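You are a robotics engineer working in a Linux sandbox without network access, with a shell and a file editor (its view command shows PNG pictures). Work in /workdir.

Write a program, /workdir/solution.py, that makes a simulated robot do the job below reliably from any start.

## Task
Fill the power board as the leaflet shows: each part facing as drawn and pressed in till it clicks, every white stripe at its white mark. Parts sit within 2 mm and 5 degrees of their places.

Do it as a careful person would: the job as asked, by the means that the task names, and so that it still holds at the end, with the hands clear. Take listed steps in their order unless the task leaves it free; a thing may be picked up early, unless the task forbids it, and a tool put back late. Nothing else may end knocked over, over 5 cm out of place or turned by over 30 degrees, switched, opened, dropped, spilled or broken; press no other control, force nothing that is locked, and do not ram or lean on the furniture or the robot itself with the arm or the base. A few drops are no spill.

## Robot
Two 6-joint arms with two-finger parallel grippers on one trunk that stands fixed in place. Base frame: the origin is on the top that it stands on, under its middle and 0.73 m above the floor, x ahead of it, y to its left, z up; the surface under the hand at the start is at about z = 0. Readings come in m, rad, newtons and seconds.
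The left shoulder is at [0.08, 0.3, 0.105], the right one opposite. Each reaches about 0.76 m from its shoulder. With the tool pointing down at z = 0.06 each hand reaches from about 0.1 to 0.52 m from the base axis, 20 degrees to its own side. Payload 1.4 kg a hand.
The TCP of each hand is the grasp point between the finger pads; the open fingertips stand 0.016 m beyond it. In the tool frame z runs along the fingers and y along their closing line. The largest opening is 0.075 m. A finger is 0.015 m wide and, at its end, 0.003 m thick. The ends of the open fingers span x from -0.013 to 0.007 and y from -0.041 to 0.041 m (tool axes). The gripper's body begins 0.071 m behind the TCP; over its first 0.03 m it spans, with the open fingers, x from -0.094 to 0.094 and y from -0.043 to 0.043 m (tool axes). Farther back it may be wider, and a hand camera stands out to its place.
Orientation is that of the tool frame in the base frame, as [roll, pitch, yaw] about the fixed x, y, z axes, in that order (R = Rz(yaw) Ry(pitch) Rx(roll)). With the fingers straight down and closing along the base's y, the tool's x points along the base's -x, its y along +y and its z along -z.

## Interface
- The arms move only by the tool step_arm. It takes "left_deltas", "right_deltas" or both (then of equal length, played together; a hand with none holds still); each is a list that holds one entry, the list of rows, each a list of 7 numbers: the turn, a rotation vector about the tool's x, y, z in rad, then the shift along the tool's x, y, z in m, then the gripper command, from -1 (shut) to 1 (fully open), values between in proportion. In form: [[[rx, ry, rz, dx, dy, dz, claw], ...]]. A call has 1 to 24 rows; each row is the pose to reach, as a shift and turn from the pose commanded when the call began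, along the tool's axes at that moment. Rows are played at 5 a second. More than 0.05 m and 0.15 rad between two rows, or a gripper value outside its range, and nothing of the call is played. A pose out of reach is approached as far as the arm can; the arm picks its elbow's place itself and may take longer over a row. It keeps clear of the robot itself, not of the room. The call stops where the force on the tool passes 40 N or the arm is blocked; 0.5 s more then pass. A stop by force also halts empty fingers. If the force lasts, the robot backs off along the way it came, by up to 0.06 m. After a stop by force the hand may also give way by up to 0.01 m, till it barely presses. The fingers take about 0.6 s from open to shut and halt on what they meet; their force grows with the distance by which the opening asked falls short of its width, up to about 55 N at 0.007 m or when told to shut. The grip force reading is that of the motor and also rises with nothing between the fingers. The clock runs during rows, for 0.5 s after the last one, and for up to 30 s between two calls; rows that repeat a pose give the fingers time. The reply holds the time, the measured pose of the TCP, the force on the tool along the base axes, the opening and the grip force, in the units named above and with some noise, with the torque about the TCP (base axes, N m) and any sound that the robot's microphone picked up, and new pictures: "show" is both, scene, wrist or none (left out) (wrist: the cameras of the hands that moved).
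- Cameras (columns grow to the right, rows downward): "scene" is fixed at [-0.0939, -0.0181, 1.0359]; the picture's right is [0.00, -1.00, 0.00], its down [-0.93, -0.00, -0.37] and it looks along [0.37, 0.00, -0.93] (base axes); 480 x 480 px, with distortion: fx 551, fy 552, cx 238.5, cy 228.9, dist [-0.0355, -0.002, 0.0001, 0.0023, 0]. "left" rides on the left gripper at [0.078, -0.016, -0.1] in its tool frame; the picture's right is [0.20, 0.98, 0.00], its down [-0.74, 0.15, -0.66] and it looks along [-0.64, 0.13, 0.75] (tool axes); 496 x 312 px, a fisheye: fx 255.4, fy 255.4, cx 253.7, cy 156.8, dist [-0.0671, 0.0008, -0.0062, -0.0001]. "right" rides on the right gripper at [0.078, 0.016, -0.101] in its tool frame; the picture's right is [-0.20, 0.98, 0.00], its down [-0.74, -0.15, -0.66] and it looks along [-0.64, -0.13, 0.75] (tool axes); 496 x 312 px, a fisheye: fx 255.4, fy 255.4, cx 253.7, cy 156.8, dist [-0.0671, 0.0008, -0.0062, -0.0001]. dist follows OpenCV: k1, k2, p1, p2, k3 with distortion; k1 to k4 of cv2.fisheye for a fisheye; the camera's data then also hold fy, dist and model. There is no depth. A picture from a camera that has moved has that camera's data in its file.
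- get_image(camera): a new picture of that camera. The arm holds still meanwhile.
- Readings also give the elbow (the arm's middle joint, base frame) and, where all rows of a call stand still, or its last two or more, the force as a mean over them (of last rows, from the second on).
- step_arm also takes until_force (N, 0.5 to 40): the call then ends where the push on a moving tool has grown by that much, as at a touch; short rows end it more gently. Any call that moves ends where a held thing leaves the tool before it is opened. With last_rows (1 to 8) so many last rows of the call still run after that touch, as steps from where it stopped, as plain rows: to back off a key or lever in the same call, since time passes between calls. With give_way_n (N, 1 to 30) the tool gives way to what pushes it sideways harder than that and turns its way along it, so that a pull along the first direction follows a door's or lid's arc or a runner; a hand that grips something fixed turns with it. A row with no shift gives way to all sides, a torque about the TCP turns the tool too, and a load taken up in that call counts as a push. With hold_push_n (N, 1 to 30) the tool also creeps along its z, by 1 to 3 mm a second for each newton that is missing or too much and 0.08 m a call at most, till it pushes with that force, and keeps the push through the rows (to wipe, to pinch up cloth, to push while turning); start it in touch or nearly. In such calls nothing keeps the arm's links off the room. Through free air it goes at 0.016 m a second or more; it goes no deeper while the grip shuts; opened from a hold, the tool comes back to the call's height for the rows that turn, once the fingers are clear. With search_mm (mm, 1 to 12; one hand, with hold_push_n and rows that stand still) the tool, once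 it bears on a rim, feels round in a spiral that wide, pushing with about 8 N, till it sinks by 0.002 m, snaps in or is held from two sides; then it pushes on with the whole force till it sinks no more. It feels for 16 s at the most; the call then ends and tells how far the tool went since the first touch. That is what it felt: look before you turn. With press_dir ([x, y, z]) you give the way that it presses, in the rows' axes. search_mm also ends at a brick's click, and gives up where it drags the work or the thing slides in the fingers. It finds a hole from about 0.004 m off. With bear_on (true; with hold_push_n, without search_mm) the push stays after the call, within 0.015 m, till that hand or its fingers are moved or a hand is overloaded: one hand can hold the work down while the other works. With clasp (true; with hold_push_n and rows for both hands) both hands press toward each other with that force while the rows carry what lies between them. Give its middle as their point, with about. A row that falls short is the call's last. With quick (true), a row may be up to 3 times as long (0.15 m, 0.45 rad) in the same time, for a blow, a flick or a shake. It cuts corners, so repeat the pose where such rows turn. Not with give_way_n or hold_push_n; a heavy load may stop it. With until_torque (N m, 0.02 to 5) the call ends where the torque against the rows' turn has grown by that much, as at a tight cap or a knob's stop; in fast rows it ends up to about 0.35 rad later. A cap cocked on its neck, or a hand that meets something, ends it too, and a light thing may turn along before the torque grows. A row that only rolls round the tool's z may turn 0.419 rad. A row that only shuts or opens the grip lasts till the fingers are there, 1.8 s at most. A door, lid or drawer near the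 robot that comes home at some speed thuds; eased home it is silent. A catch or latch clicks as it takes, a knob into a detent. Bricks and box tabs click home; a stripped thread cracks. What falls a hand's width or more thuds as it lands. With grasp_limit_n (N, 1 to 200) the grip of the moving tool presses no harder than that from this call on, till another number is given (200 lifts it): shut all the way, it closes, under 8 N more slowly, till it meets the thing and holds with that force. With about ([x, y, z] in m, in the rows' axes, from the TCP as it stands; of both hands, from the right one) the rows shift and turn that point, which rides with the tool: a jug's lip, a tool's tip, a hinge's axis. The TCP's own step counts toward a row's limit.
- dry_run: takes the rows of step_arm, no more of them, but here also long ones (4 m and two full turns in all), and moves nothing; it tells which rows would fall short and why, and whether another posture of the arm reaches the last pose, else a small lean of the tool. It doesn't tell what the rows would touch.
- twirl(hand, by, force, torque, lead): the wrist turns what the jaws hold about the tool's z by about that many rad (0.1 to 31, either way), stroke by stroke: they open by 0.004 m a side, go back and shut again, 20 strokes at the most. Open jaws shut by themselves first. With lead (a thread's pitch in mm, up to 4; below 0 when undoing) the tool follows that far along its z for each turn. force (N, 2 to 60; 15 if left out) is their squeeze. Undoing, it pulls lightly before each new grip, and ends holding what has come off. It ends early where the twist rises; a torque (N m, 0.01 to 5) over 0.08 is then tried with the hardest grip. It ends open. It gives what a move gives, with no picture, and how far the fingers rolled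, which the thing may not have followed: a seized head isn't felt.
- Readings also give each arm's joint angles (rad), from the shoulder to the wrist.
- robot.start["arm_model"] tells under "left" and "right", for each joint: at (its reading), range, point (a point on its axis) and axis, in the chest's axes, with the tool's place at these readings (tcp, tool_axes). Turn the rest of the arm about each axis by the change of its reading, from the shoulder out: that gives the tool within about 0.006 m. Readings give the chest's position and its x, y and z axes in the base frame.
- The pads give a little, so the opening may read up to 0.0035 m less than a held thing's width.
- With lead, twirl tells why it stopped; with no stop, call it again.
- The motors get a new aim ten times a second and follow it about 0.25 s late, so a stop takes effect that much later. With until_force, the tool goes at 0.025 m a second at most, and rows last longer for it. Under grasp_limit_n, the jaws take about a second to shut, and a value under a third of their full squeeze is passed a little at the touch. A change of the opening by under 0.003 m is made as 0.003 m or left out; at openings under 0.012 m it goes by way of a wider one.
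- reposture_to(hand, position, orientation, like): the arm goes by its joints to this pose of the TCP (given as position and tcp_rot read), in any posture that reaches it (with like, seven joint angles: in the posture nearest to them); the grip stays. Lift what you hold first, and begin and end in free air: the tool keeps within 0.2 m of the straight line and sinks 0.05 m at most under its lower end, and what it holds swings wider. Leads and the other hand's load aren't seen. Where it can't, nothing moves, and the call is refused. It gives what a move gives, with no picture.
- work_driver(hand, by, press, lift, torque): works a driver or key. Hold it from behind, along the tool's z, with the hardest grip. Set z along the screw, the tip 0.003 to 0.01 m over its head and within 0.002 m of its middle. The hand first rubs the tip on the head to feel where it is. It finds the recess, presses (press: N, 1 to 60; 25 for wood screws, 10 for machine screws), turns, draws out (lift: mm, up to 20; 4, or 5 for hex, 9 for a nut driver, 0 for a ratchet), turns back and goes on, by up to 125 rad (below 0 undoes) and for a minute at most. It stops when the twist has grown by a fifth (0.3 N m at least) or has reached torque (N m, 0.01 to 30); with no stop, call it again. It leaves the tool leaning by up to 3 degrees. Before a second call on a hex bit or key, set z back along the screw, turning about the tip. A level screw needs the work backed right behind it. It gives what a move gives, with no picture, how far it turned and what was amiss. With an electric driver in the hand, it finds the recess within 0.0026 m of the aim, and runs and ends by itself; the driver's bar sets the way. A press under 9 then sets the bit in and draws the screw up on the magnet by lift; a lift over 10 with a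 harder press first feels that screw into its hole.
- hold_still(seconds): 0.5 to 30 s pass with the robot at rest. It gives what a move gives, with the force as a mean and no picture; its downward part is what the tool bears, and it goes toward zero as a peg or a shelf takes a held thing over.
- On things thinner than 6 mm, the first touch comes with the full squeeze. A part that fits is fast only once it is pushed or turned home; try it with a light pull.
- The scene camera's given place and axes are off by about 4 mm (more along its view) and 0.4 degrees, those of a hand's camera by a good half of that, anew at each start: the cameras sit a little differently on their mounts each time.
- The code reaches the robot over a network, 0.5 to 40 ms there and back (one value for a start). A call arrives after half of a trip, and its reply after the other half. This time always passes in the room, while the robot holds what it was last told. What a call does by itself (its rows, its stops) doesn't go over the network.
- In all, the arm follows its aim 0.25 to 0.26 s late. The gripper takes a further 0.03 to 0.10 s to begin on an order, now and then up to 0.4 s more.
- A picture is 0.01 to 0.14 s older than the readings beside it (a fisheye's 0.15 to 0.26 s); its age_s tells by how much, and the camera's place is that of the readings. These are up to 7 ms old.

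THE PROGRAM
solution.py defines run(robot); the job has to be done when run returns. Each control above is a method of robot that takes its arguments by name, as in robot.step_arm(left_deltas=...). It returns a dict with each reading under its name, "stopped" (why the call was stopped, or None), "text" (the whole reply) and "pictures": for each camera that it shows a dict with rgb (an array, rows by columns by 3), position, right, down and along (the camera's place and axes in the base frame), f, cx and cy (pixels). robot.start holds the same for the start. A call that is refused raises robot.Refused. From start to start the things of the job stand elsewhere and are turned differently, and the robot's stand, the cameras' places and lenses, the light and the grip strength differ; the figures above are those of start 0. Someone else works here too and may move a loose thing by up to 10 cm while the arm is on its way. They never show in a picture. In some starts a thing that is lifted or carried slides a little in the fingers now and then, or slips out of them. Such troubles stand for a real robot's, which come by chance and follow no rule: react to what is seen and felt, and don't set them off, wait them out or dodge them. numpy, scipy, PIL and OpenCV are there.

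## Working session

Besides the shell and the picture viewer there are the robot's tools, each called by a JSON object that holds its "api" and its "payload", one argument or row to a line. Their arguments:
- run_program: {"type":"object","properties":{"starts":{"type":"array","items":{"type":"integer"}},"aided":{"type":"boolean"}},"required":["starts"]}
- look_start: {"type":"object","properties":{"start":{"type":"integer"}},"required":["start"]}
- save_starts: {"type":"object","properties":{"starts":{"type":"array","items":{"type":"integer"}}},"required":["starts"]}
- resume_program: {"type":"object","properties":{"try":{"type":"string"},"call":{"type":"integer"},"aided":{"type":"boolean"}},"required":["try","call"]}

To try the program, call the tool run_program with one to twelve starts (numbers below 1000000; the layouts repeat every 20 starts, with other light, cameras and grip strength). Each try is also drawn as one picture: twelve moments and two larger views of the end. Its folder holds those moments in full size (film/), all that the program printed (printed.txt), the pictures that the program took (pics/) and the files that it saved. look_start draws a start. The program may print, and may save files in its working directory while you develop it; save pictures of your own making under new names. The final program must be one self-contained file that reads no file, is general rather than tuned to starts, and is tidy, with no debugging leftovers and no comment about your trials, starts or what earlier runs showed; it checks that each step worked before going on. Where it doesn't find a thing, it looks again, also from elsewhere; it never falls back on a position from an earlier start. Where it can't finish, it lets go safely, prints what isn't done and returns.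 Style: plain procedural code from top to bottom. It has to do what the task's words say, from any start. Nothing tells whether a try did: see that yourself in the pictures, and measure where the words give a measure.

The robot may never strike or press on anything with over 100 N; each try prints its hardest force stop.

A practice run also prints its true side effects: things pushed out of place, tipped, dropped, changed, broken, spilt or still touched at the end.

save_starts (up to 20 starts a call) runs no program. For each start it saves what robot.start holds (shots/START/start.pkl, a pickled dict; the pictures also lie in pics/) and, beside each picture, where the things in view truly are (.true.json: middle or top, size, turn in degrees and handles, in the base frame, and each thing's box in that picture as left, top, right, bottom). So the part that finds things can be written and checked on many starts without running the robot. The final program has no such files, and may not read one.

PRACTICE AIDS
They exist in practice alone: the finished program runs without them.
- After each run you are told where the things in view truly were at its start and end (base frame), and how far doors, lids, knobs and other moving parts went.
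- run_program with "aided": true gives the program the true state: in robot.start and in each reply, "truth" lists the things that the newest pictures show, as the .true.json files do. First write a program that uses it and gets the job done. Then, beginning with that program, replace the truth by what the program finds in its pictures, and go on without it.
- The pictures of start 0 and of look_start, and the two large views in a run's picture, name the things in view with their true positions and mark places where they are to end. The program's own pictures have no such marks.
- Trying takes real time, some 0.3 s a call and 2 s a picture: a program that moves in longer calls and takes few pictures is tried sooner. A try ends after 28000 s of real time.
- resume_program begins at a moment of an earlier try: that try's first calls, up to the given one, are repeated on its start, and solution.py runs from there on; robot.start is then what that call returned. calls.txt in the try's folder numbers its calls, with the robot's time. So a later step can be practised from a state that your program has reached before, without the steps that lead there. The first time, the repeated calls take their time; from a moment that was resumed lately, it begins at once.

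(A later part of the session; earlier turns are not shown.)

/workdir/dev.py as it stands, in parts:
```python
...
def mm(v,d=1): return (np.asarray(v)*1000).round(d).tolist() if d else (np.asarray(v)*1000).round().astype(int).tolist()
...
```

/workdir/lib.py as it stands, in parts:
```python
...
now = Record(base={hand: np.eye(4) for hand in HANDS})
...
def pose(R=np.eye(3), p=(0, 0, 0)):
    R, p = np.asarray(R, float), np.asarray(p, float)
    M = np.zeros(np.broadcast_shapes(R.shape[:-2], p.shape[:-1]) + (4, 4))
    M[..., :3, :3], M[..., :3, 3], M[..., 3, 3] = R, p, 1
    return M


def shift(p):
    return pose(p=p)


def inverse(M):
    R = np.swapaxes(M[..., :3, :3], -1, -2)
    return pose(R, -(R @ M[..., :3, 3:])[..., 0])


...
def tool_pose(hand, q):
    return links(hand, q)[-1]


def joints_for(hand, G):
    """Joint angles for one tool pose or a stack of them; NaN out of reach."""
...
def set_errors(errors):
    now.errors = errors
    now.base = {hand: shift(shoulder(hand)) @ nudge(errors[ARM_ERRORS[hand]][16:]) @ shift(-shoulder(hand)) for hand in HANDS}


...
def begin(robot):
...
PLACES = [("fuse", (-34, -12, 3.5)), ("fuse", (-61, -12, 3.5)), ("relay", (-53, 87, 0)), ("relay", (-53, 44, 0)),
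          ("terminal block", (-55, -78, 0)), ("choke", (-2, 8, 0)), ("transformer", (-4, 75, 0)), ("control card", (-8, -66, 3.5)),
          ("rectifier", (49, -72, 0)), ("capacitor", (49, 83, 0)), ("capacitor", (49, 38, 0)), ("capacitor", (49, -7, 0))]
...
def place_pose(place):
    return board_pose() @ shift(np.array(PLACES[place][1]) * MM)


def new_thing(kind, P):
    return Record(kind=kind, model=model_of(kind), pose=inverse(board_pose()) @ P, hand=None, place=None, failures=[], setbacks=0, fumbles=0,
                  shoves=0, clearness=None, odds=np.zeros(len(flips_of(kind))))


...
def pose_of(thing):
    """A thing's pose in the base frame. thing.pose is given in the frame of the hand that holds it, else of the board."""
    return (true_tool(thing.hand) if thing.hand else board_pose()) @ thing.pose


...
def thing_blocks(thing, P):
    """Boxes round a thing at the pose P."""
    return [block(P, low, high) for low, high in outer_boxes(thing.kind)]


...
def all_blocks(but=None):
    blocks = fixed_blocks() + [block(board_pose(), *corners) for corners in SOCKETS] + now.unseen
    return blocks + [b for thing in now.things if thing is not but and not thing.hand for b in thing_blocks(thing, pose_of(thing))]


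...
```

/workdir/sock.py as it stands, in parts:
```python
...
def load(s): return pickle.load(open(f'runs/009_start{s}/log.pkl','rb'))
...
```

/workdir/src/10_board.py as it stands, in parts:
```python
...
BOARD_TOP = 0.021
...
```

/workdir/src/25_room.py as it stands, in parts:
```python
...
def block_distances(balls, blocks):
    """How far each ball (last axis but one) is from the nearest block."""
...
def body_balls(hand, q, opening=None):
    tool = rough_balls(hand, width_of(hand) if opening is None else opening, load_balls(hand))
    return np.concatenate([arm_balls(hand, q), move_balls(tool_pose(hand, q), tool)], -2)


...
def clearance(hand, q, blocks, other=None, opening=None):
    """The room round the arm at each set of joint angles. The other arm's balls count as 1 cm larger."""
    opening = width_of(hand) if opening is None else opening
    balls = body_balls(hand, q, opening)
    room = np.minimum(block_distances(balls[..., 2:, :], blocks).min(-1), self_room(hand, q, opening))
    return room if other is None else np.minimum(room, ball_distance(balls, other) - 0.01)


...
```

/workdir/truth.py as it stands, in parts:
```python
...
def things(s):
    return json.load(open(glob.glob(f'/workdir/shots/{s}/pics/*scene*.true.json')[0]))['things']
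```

View /workdir/v/a.png

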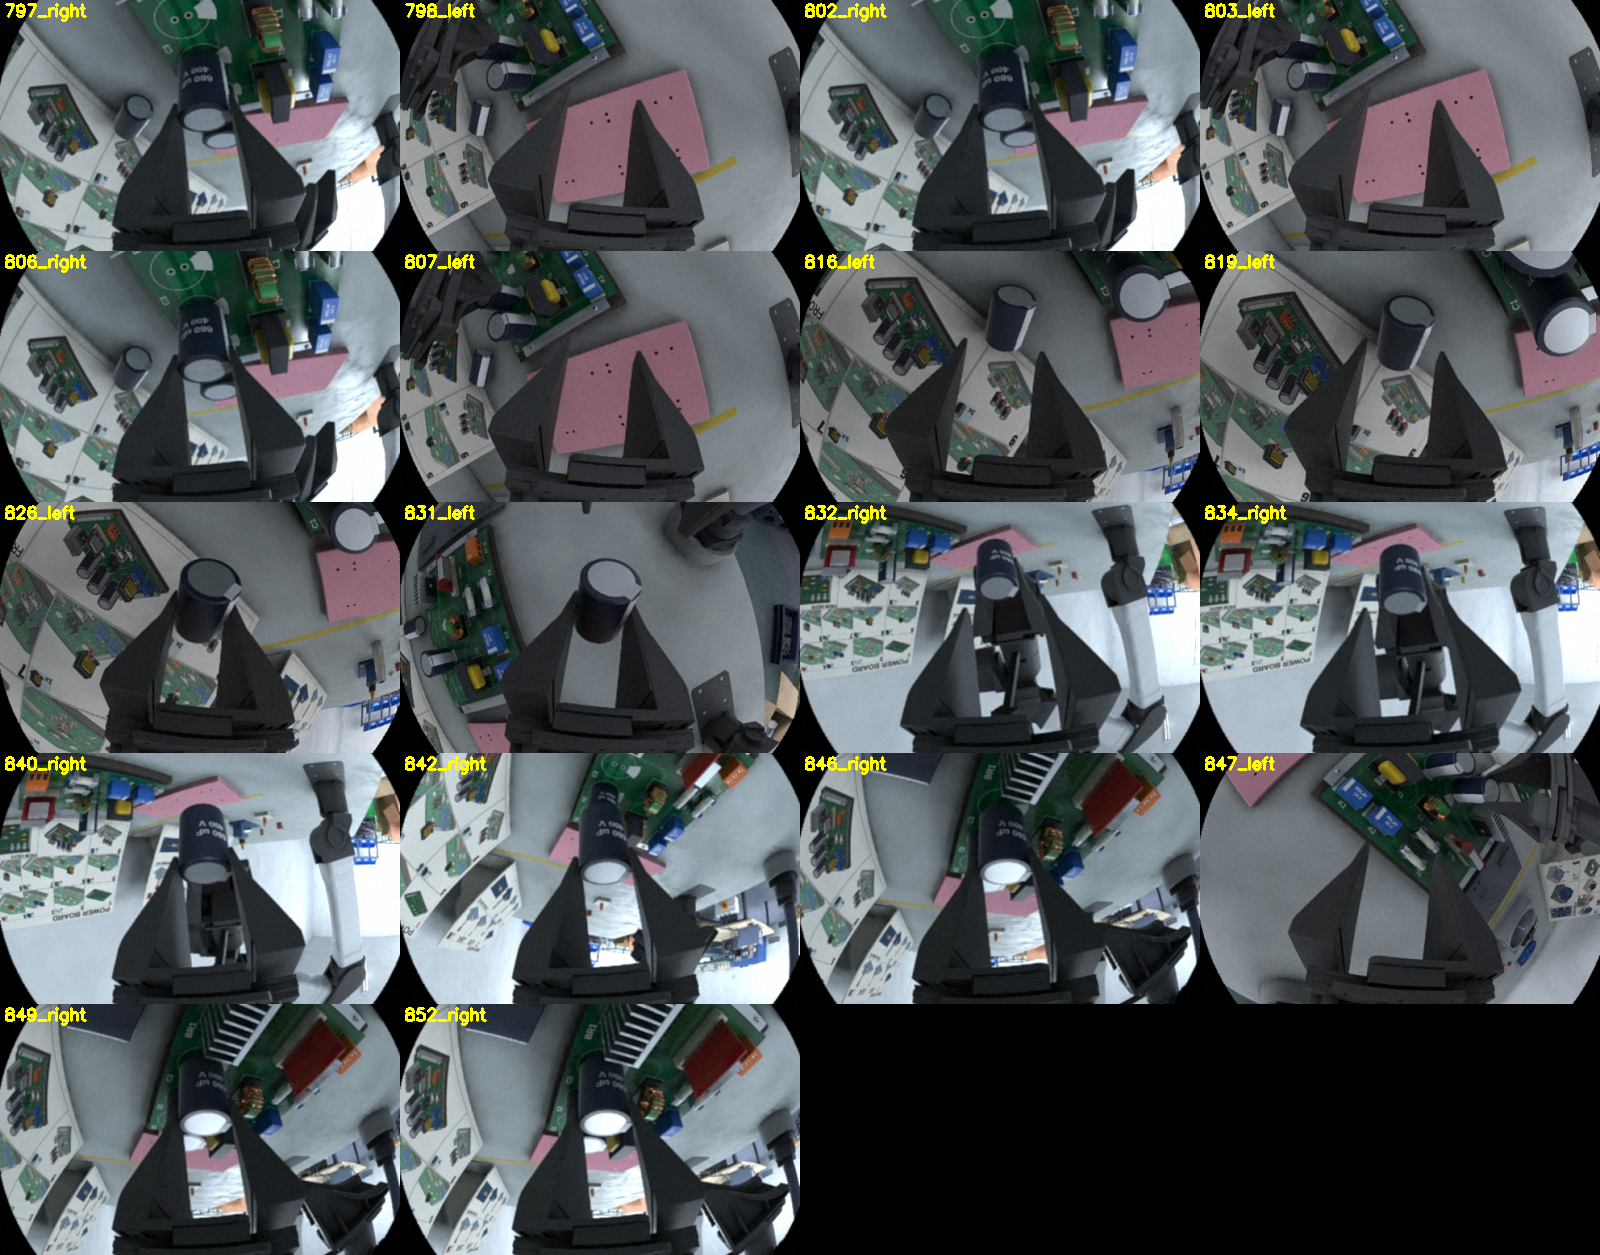

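```bash
cd /workdir; sed -n '/^def self_room/,$p' src/25_room.py; ls -a runs/036_start205; for p in 831_left 847_left 842_right 846_right; do python -c "
import json;d=json.load(open('runs/036_start205/pics/$p.json'));print({k:d[k] for k in d if k in('position','right','down','along')})"; done
```

```text
def self_room(hand, q, opening):
    """The room that is left before the robot's controller, which goes by the joints' readings, keeps the hand off the feet, its upper arm or the mast."""
    frames, balls = links(hand, q - now.errors[ARM_ERRORS[hand]][:6]), rough_balls(hand, opening)
    feet = [block(now.base[hand] @ shift([0.06, y, 0]), (-17, -wide, 0), (17, wide, top)) for y in (-0.3, 0.3) for wide, top in ((82, 48), (17, 150))]
    upper_arm = [block(np.eye(4), (-34, -15, -22), (18, 15, 264))]
    mast = move_balls(inverse(frames[-1]) @ now.base[hand], np.array([(0, 0, 37.5, 54)]) * MM)
    room = np.minimum(block_distances(move_balls(frames[-1], balls), feet), block_distances(move_balls(inverse(frames[1]) @ frames[-1], balls), upper_arm))
    return np.minimum(room.min(-1) - 0.018, ball_distance(mast, hand_balls(hand, opening)))


def clearance(hand, q, blocks, other=None, opening=None):
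    """The room round the arm at each set of joint angles. The other arm's balls count as 1 cm larger."""
    opening = width_of(hand) if opening is None else opening
    balls = body_balls(hand, q, opening)
    room = np.minimum(block_distances(balls[..., 2:, :], blocks).min(-1), self_room(hand, q, opening))
    return room if other is None else np.minimum(room, ball_distance(balls, other) - 0.01)


def within_limits(q, margin=0.05):
    return ((q > LIMITS[:, 0] + margin) & (q < LIMITS[:, 1] - margin)).all(-1)


def way_is_free(hand, path, blocks, other, ends):
    """Whether the arm keeps 2 cm clear along the path, or nearly as much as its ends have, near them."""
    fine = np.concatenate([np.linspace(a, b, int(abs(b - a).max() / 0.07) + 2) for a, b in zip(path, path[1:])])
    needed = np.minimum.reduce([np.minimum(room - 0.003 + 0.05 * abs(fine - q).max(1), 0.02) for q, room in ends])
    return all((clearance(hand, fine[k::4], blocks, other) > needed[k::4]).all() for k in (2, 0, 1, 3) if len(fine) > k)


def find_way(hand, goal, blocks):
    """A path of joint angles to the goal, straight or by way of one or two other postures; None where there is none."""
    start, other = true_joints(hand), body_balls(OTHER[hand], true_joints(OTHER[hand]))
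    ends = [(q, clearance(hand, q, blocks, other)) for q in (start, goal)]
    if way_is_free(hand, [start, goal], blocks, other, ends):
        return [goal]
    count = 500
    scatter = now.chance.normal(size=(count, 1, 6)) * now.chance.uniform(0.05, 0.6, (count, 1, 1)) * [0.7, 1, 1, 1, 0.7, 0.7]
    shares = np.sort(now.chance.uniform(-0.3, 1.3, (count, 2, 1)).clip(0, 1), 1)
    vias = start + shares * (goal - start) + scatter
    vias = vias[within_limits(vias).all(1)]
    vias = vias[(clearance(hand, vias, blocks, other) > 0.02).all(1)]
    lengths = [sum(np.linalg.norm(b - a) for a, b in zip([start, *via], [*via, goal])) for via in vias]
    return next(([*via, goal] for via in vias[np.argsort(lengths)] if way_is_free(hand, [start, *via, goal], blocks, other, ends)), None)


def depth_image(view, balls, blocks):
    """For each pixel, how far away the nearest of the balls and blocks is; zero outside the lens's circle."""
    height, width = view.rgb.shape[:2]
    lines = rays(view.lens, np.stack(np.meshgrid(np.arange(0.5, width, 2), np.arange(0.5, height, 2)), -1)).reshape(-1, 3)
    depth = np.where(lines[:, 2] > 0.5, 9, 0).astype(np.float32)
    for into, half in blocks:
        M = into @ view.camera
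        pace = np.float32(M[:3, :3] @ lines.T + 1e-9)
        a, b = np.float32(-half - M[:3, 3])[:, None] / pace, np.float32(half - M[:3, 3])[:, None] / pace
        enter, leave = np.minimum(a, b).max(0), np.maximum(a, b).min(0)
        depth = np.where((enter < leave) & (enter > 0), np.minimum(depth, enter), depth)
    depth = cv2.resize(depth.reshape(height // 2, width // 2), (width, height), interpolation=cv2.INTER_NEAREST)
    nearest, middles = np.full_like(depth, 9), carry(inverse(view.camera), balls[:, :3])
    ranges = np.linalg.norm(middles, axis=1)
    for k in np.argsort(-ranges):
        if ranges[k] > 2 * balls[k, 3] + 0.02 and middles[k, 2] > 0.35 * ranges[k]:
            radius = view.lens["f"] * np.arcsin(balls[k, 3] / ranges[k]) * (1.1 + 0.15 * (1 - middles[k, 2] / ranges[k])) + 2.5
            cv2.circle(nearest, np.round(project(view.lens, middles[k])).astype(int), int(radius), float(ranges[k]), -1)
    return np.minimum(depth, nearest)
.
..
calls.txt
film
film.png
pics
printed.txt
solution.py
{'position': [0.1952, 0.0689, 0.2422], 'right': [-0.9262, 0.3566, 0.1224], 'down': [0.3636, 0.9307, 0.0399], 'along': [-0.0996, 0.0815, -0.9917]}
{'position': [0.2663, 0.1247, 0.2268], 'right': [0.6213, -0.6501, 0.4376], 'down': [-0.7824, -0.5447, 0.3018], 'along': [0.0422, -0.5299, -0.847]}
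{'position': [0.4449, -0.1199, 0.2172], 'right': [-0.8987, -0.4163, -0.138], 'down': [-0.2958, 0.3429, 0.8916], 'along': [-0.3237, 0.8421, -0.4314]}
{'position': [0.4509, -0.1062, 0.1515], 'right': [-0.9072, -0.419, 0.0392], 'down': [-0.1624, 0.4347, 0.8859], 'along': [-0.3882, 0.7972, -0.4624]}
```

```bash
cd /workdir; cat > /tmp/rc.py <<'E'
from dev import *
import json
start=pickle.load(open('shots/5/start.pkl','rb'))
begin(Record(start=start))
now.first_errors[:4]=.35,0,BOARD_TOP,0; set_errors(now.first_errors)
def tool(p):
    d=json.load(open(f'runs/036_start205/pics/{p}.json')); h=p.split('_')[1]
    C=pose(np.array([d['right'],d['down'],d['along']]).T,d['position']); return C@inverse(now.mount[h])
for k,(kind,_) in enumerate(PLACES[:11]):
    t=new_thing(kind,place_pose(k)); t.place=k; now.things.append(t)
A,B,R=tool('831_left')@shift(-.05*Z),tool('847_left'),tool('846_right')
qa,qb,qr=joints_for('left',A),joints_for('left',B),joints_for('right',R)
print(mm(A[:3,3],0),A[:3,2].round(2),qa,'\n',mm(B[:3,3],0),B[:3,2].round(2),qb)
cap=thing_blocks(now.things[9],pose_of(now.things[9]))
for s in np.linspace(0,1,15):
    q=qa+s*(qb-qa); G=tool_pose('left',q)
    print(f'{s:.2f}',mm(G[:3,3],0),G[:3,2].round(2),mm(block_distances(body_balls('left',q,.045),cap).min(),0),mm(clearance('left',q,all_blocks(),body_balls('right',qr),.045),0))
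E
PYTHONPATH=.:$PYTHONPATH python /tmp/rc.py; sed -n '1,/^def block_distances/p' src/25_room.py | head -75
```

```text
[197, 101, 154] [-0.31 -0.55 -0.77] [ 0.3541 -0.1347  2.1056  1.3173  0.8876  1.3478] 
 [275, 61, 116] [ 0.55 -0.04 -0.84] [ 1.2128 -0.0326  2.0793  0.8294  2.0745 -1.3504]
0.00 [197, 101, 154] [-0.31 -0.55 -0.77] 50 50
0.07 [187, 105, 140] [-0.3  -0.47 -0.83] 50 50
0.14 [180, 110, 126] [-0.28 -0.4  -0.87] 50 50
0.21 [177, 117, 113] [-0.24 -0.33 -0.91] 50 50
0.29 [178, 124, 100] [-0.2  -0.26 -0.95] 50 50
0.36 [183, 130, 90] [-0.14 -0.2  -0.97] 50 50
0.43 [192, 135, 82] [-0.08 -0.15 -0.99] 50 50
0.50 [203, 137, 77] [-0.01 -0.1  -0.99] 50 50
0.57 [216, 137, 75] [ 0.07 -0.07 -1.  ] 50 50
0.64 [230, 133, 75] [ 0.15 -0.04 -0.99] 50 46
0.71 [243, 125, 79] [ 0.23 -0.02 -0.97] 50 35
0.79 [256, 113, 85] [ 0.31 -0.01 -0.95] 50 33
0.86 [265, 98, 94] [ 0.39 -0.02 -0.92] 50 42
0.93 [272, 81, 104] [ 0.47 -0.03 -0.88] 50 35
1.00 [275, 61, 116] [ 0.55 -0.04 -0.84] 50 24


# ---------------------------------------------------------------- the robot's shape and what it must keep clear of (mm)

FINGER = [(16, -11, 5, 3), (-10, -26, 8, 10), (-35, -56, 8, 19), (-50, -88, 8, 24)]
ARM_BALLS = [(1, 0, 0, 70, 40), (1, 0, 0, 135, 40), (1, 0, 0, 200, 40), (1, 0, 0, 264, 50), (2, 35, 0, 50, 42), (2, 95, 0, 60, 35),
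             (2, 145, 0, 60, 33), (2, 195, 0, 60, 33), (2, 245, 0, 60, 43), (3, 35, 0, 35, 38), (3, 74, 0, 55, 38), (4, -5, 0, 0, 38)]
BENCH = [(-79, 79, -121, 121, 14), (-75.5, 75.5, -111, 111, 21.5), (-61, 61, 106, 121, 25), (-61, 61, -121, -106, 25),
         (-6, 26, 384, 416, 80), (-118, -62, 432, 478, 39), (-55, 75, -470, -340, 44), (-131, -89, -533, -347, 27), (-140, 105, -780, -505, 28),
         (-25, 55, 478, 590, 112), (-140, 60, 480, 700, 25)]
LEAFLETS = [(-800, -352), (-221, 221), (318, 820)]


def finger_balls():
    """Balls (x, y, z, radius) that fill a finger; y runs outward from its pad."""
    table, balls = np.array(FINGER[::-1], float), []
    for z in (14.5, 11, 7, 2, -4, -11, -19, -28, -38, -49):
        low, high, thick = (np.interp(z, table[:, 0], table[:, k]) for k in (1, 2, 3))
        count = int((high - low) / max(0.8 * thick, 5)) + 1
        balls += [(x, thick / 2, z, thick / 2) for x in np.linspace(low + thick / 2, high - thick / 2, count)]
    return np.array(balls) * MM


FINGER_BALLS = finger_balls()


def hand_balls(hand, opening):
    """Balls that fill the gripper, in the tool's frame."""
    body = [(x, y, -73, 18) for x in (-76, -55, -34, -13) for y in (-25, 0, 25)] + [(-44, 0, -103, 32), (-44, 0, -133, 32), (-74, 0, -95, 20)]
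    camera = [(x, -SIDE[hand] * x / 5, -116, 9) for x in (-5, 10, 25, 40, 55)] + [(81, -16 * SIDE[hand], -108, 19)]
    finger = FINGER_BALLS + [0, opening / 2, 0, 0]
    return np.concatenate([finger, finger * [1, -1, 1, 1], np.array(body + camera) * MM])


def move_balls(M, balls):
    middles = carry(M, balls[:, :3])
    return np.concatenate([middles, np.broadcast_to(balls[:, 3:], middles.shape[:-1] + (1,))], -1)


def arm_balls(hand, q):
    frames, balls = links(hand, q), np.array(ARM_BALLS)
    return np.concatenate([move_balls(frames[k], balls[balls[:, 0] == k, 1:] * MM) for k in (1, 2, 3, 4)], -2)


def block(M, low, high):
    """A box between two corners in the frame M: the pose that leads into its own frame, and its half size."""
    low, high = np.array(low) * MM, np.array(high) * MM
    return inverse(M @ shift((low + high) / 2)), (high - low) / 2


def foot_blocks():
    return [block(shift([0.06, y, 0]), *box) for y in (-0.3, 0.3) for box in (((-40, -100, 0), (40, 100, 22)), ((-45, -45, 0), (55, 45, 140)))]


def fixed_blocks():
    """The table, the robot's feet and mast, and the fittings round the board."""
    level, base = board_pose() @ shift(-now.errors[2] * Z), np.eye(4)
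    blocks = [block(base, (-2000, -2000, -500), (2000, 2000, 0)), block(base, (-45, -45, 0), (45, 45, 25)),
              block(base, (-25, -25, 0), (25, 25, 900)), *foot_blocks()]
    blocks += [block(level, (x0, y0, 0), (x1, y1, top)) for x0, x1, y0, y1, top in BENCH]
    return blocks + [block(level @ pose(turn(0.55 * Y), [0.176, 0, 0]), (0, y0, 0), (200, y1, 320)) for y0, y1 in LEAFLETS]


def block_distances(balls, blocks):
```

```bash
cd /workdir; ls; wc -l src/*.py
```

```text
__pycache__
an1.py
ba.py
ba2.py
build.py
cal1.pkl
cal1.py
cal2.pkl
cal2.py
cal3.py
cal4.pkl
cam.py
carve.py
crops.py
dev.py
dev_old.py
drv.py
drv_bias.py
drv_jam.py
drv_probe.py
drv_resume.py
drv_short.py
dry.py
dry2.py
dry3.py
ed.py
exp_insert.py
exset.py
exv.py
fake.py
fitdev.py
fits.pkl
fuses.py
fv.py
inerr.py
kin.py
lib.py
mfit.py
mosaic.png
nth.py
obs.pkl
obs.py
offl.py
ortho.py
pics
pk.py
plan1.py
plot.py
pmap.py
refits.py
rfv.py
runs
sheet.py
shots
show.py
sock.py
sol_stub.py
solution.py
src
start0
svy.py
t1.py
t10.py
t11.py
t12.py
t13.py
t14.py
t15.py
t16.py
t17.py
t2.py
t3.py
t4.py
t5.py
t6.py
t7.py
t8.py
t9.py
tr.sh
truth.py
two.sh
v
   215 src/00_head.py
   126 src/05_shapes.py
   172 src/10_board.py
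   167 src/15_sight.py
   147 src/20_calib.py
   162 src/25_room.py
   232 src/30_motion.py
    75 src/40_things.py
   201 src/45_looking.py
   207 src/47_finding.py
   335 src/50_grasps.py
   414 src/60_handling.py
   159 src/70_job.py
  2612 total
```

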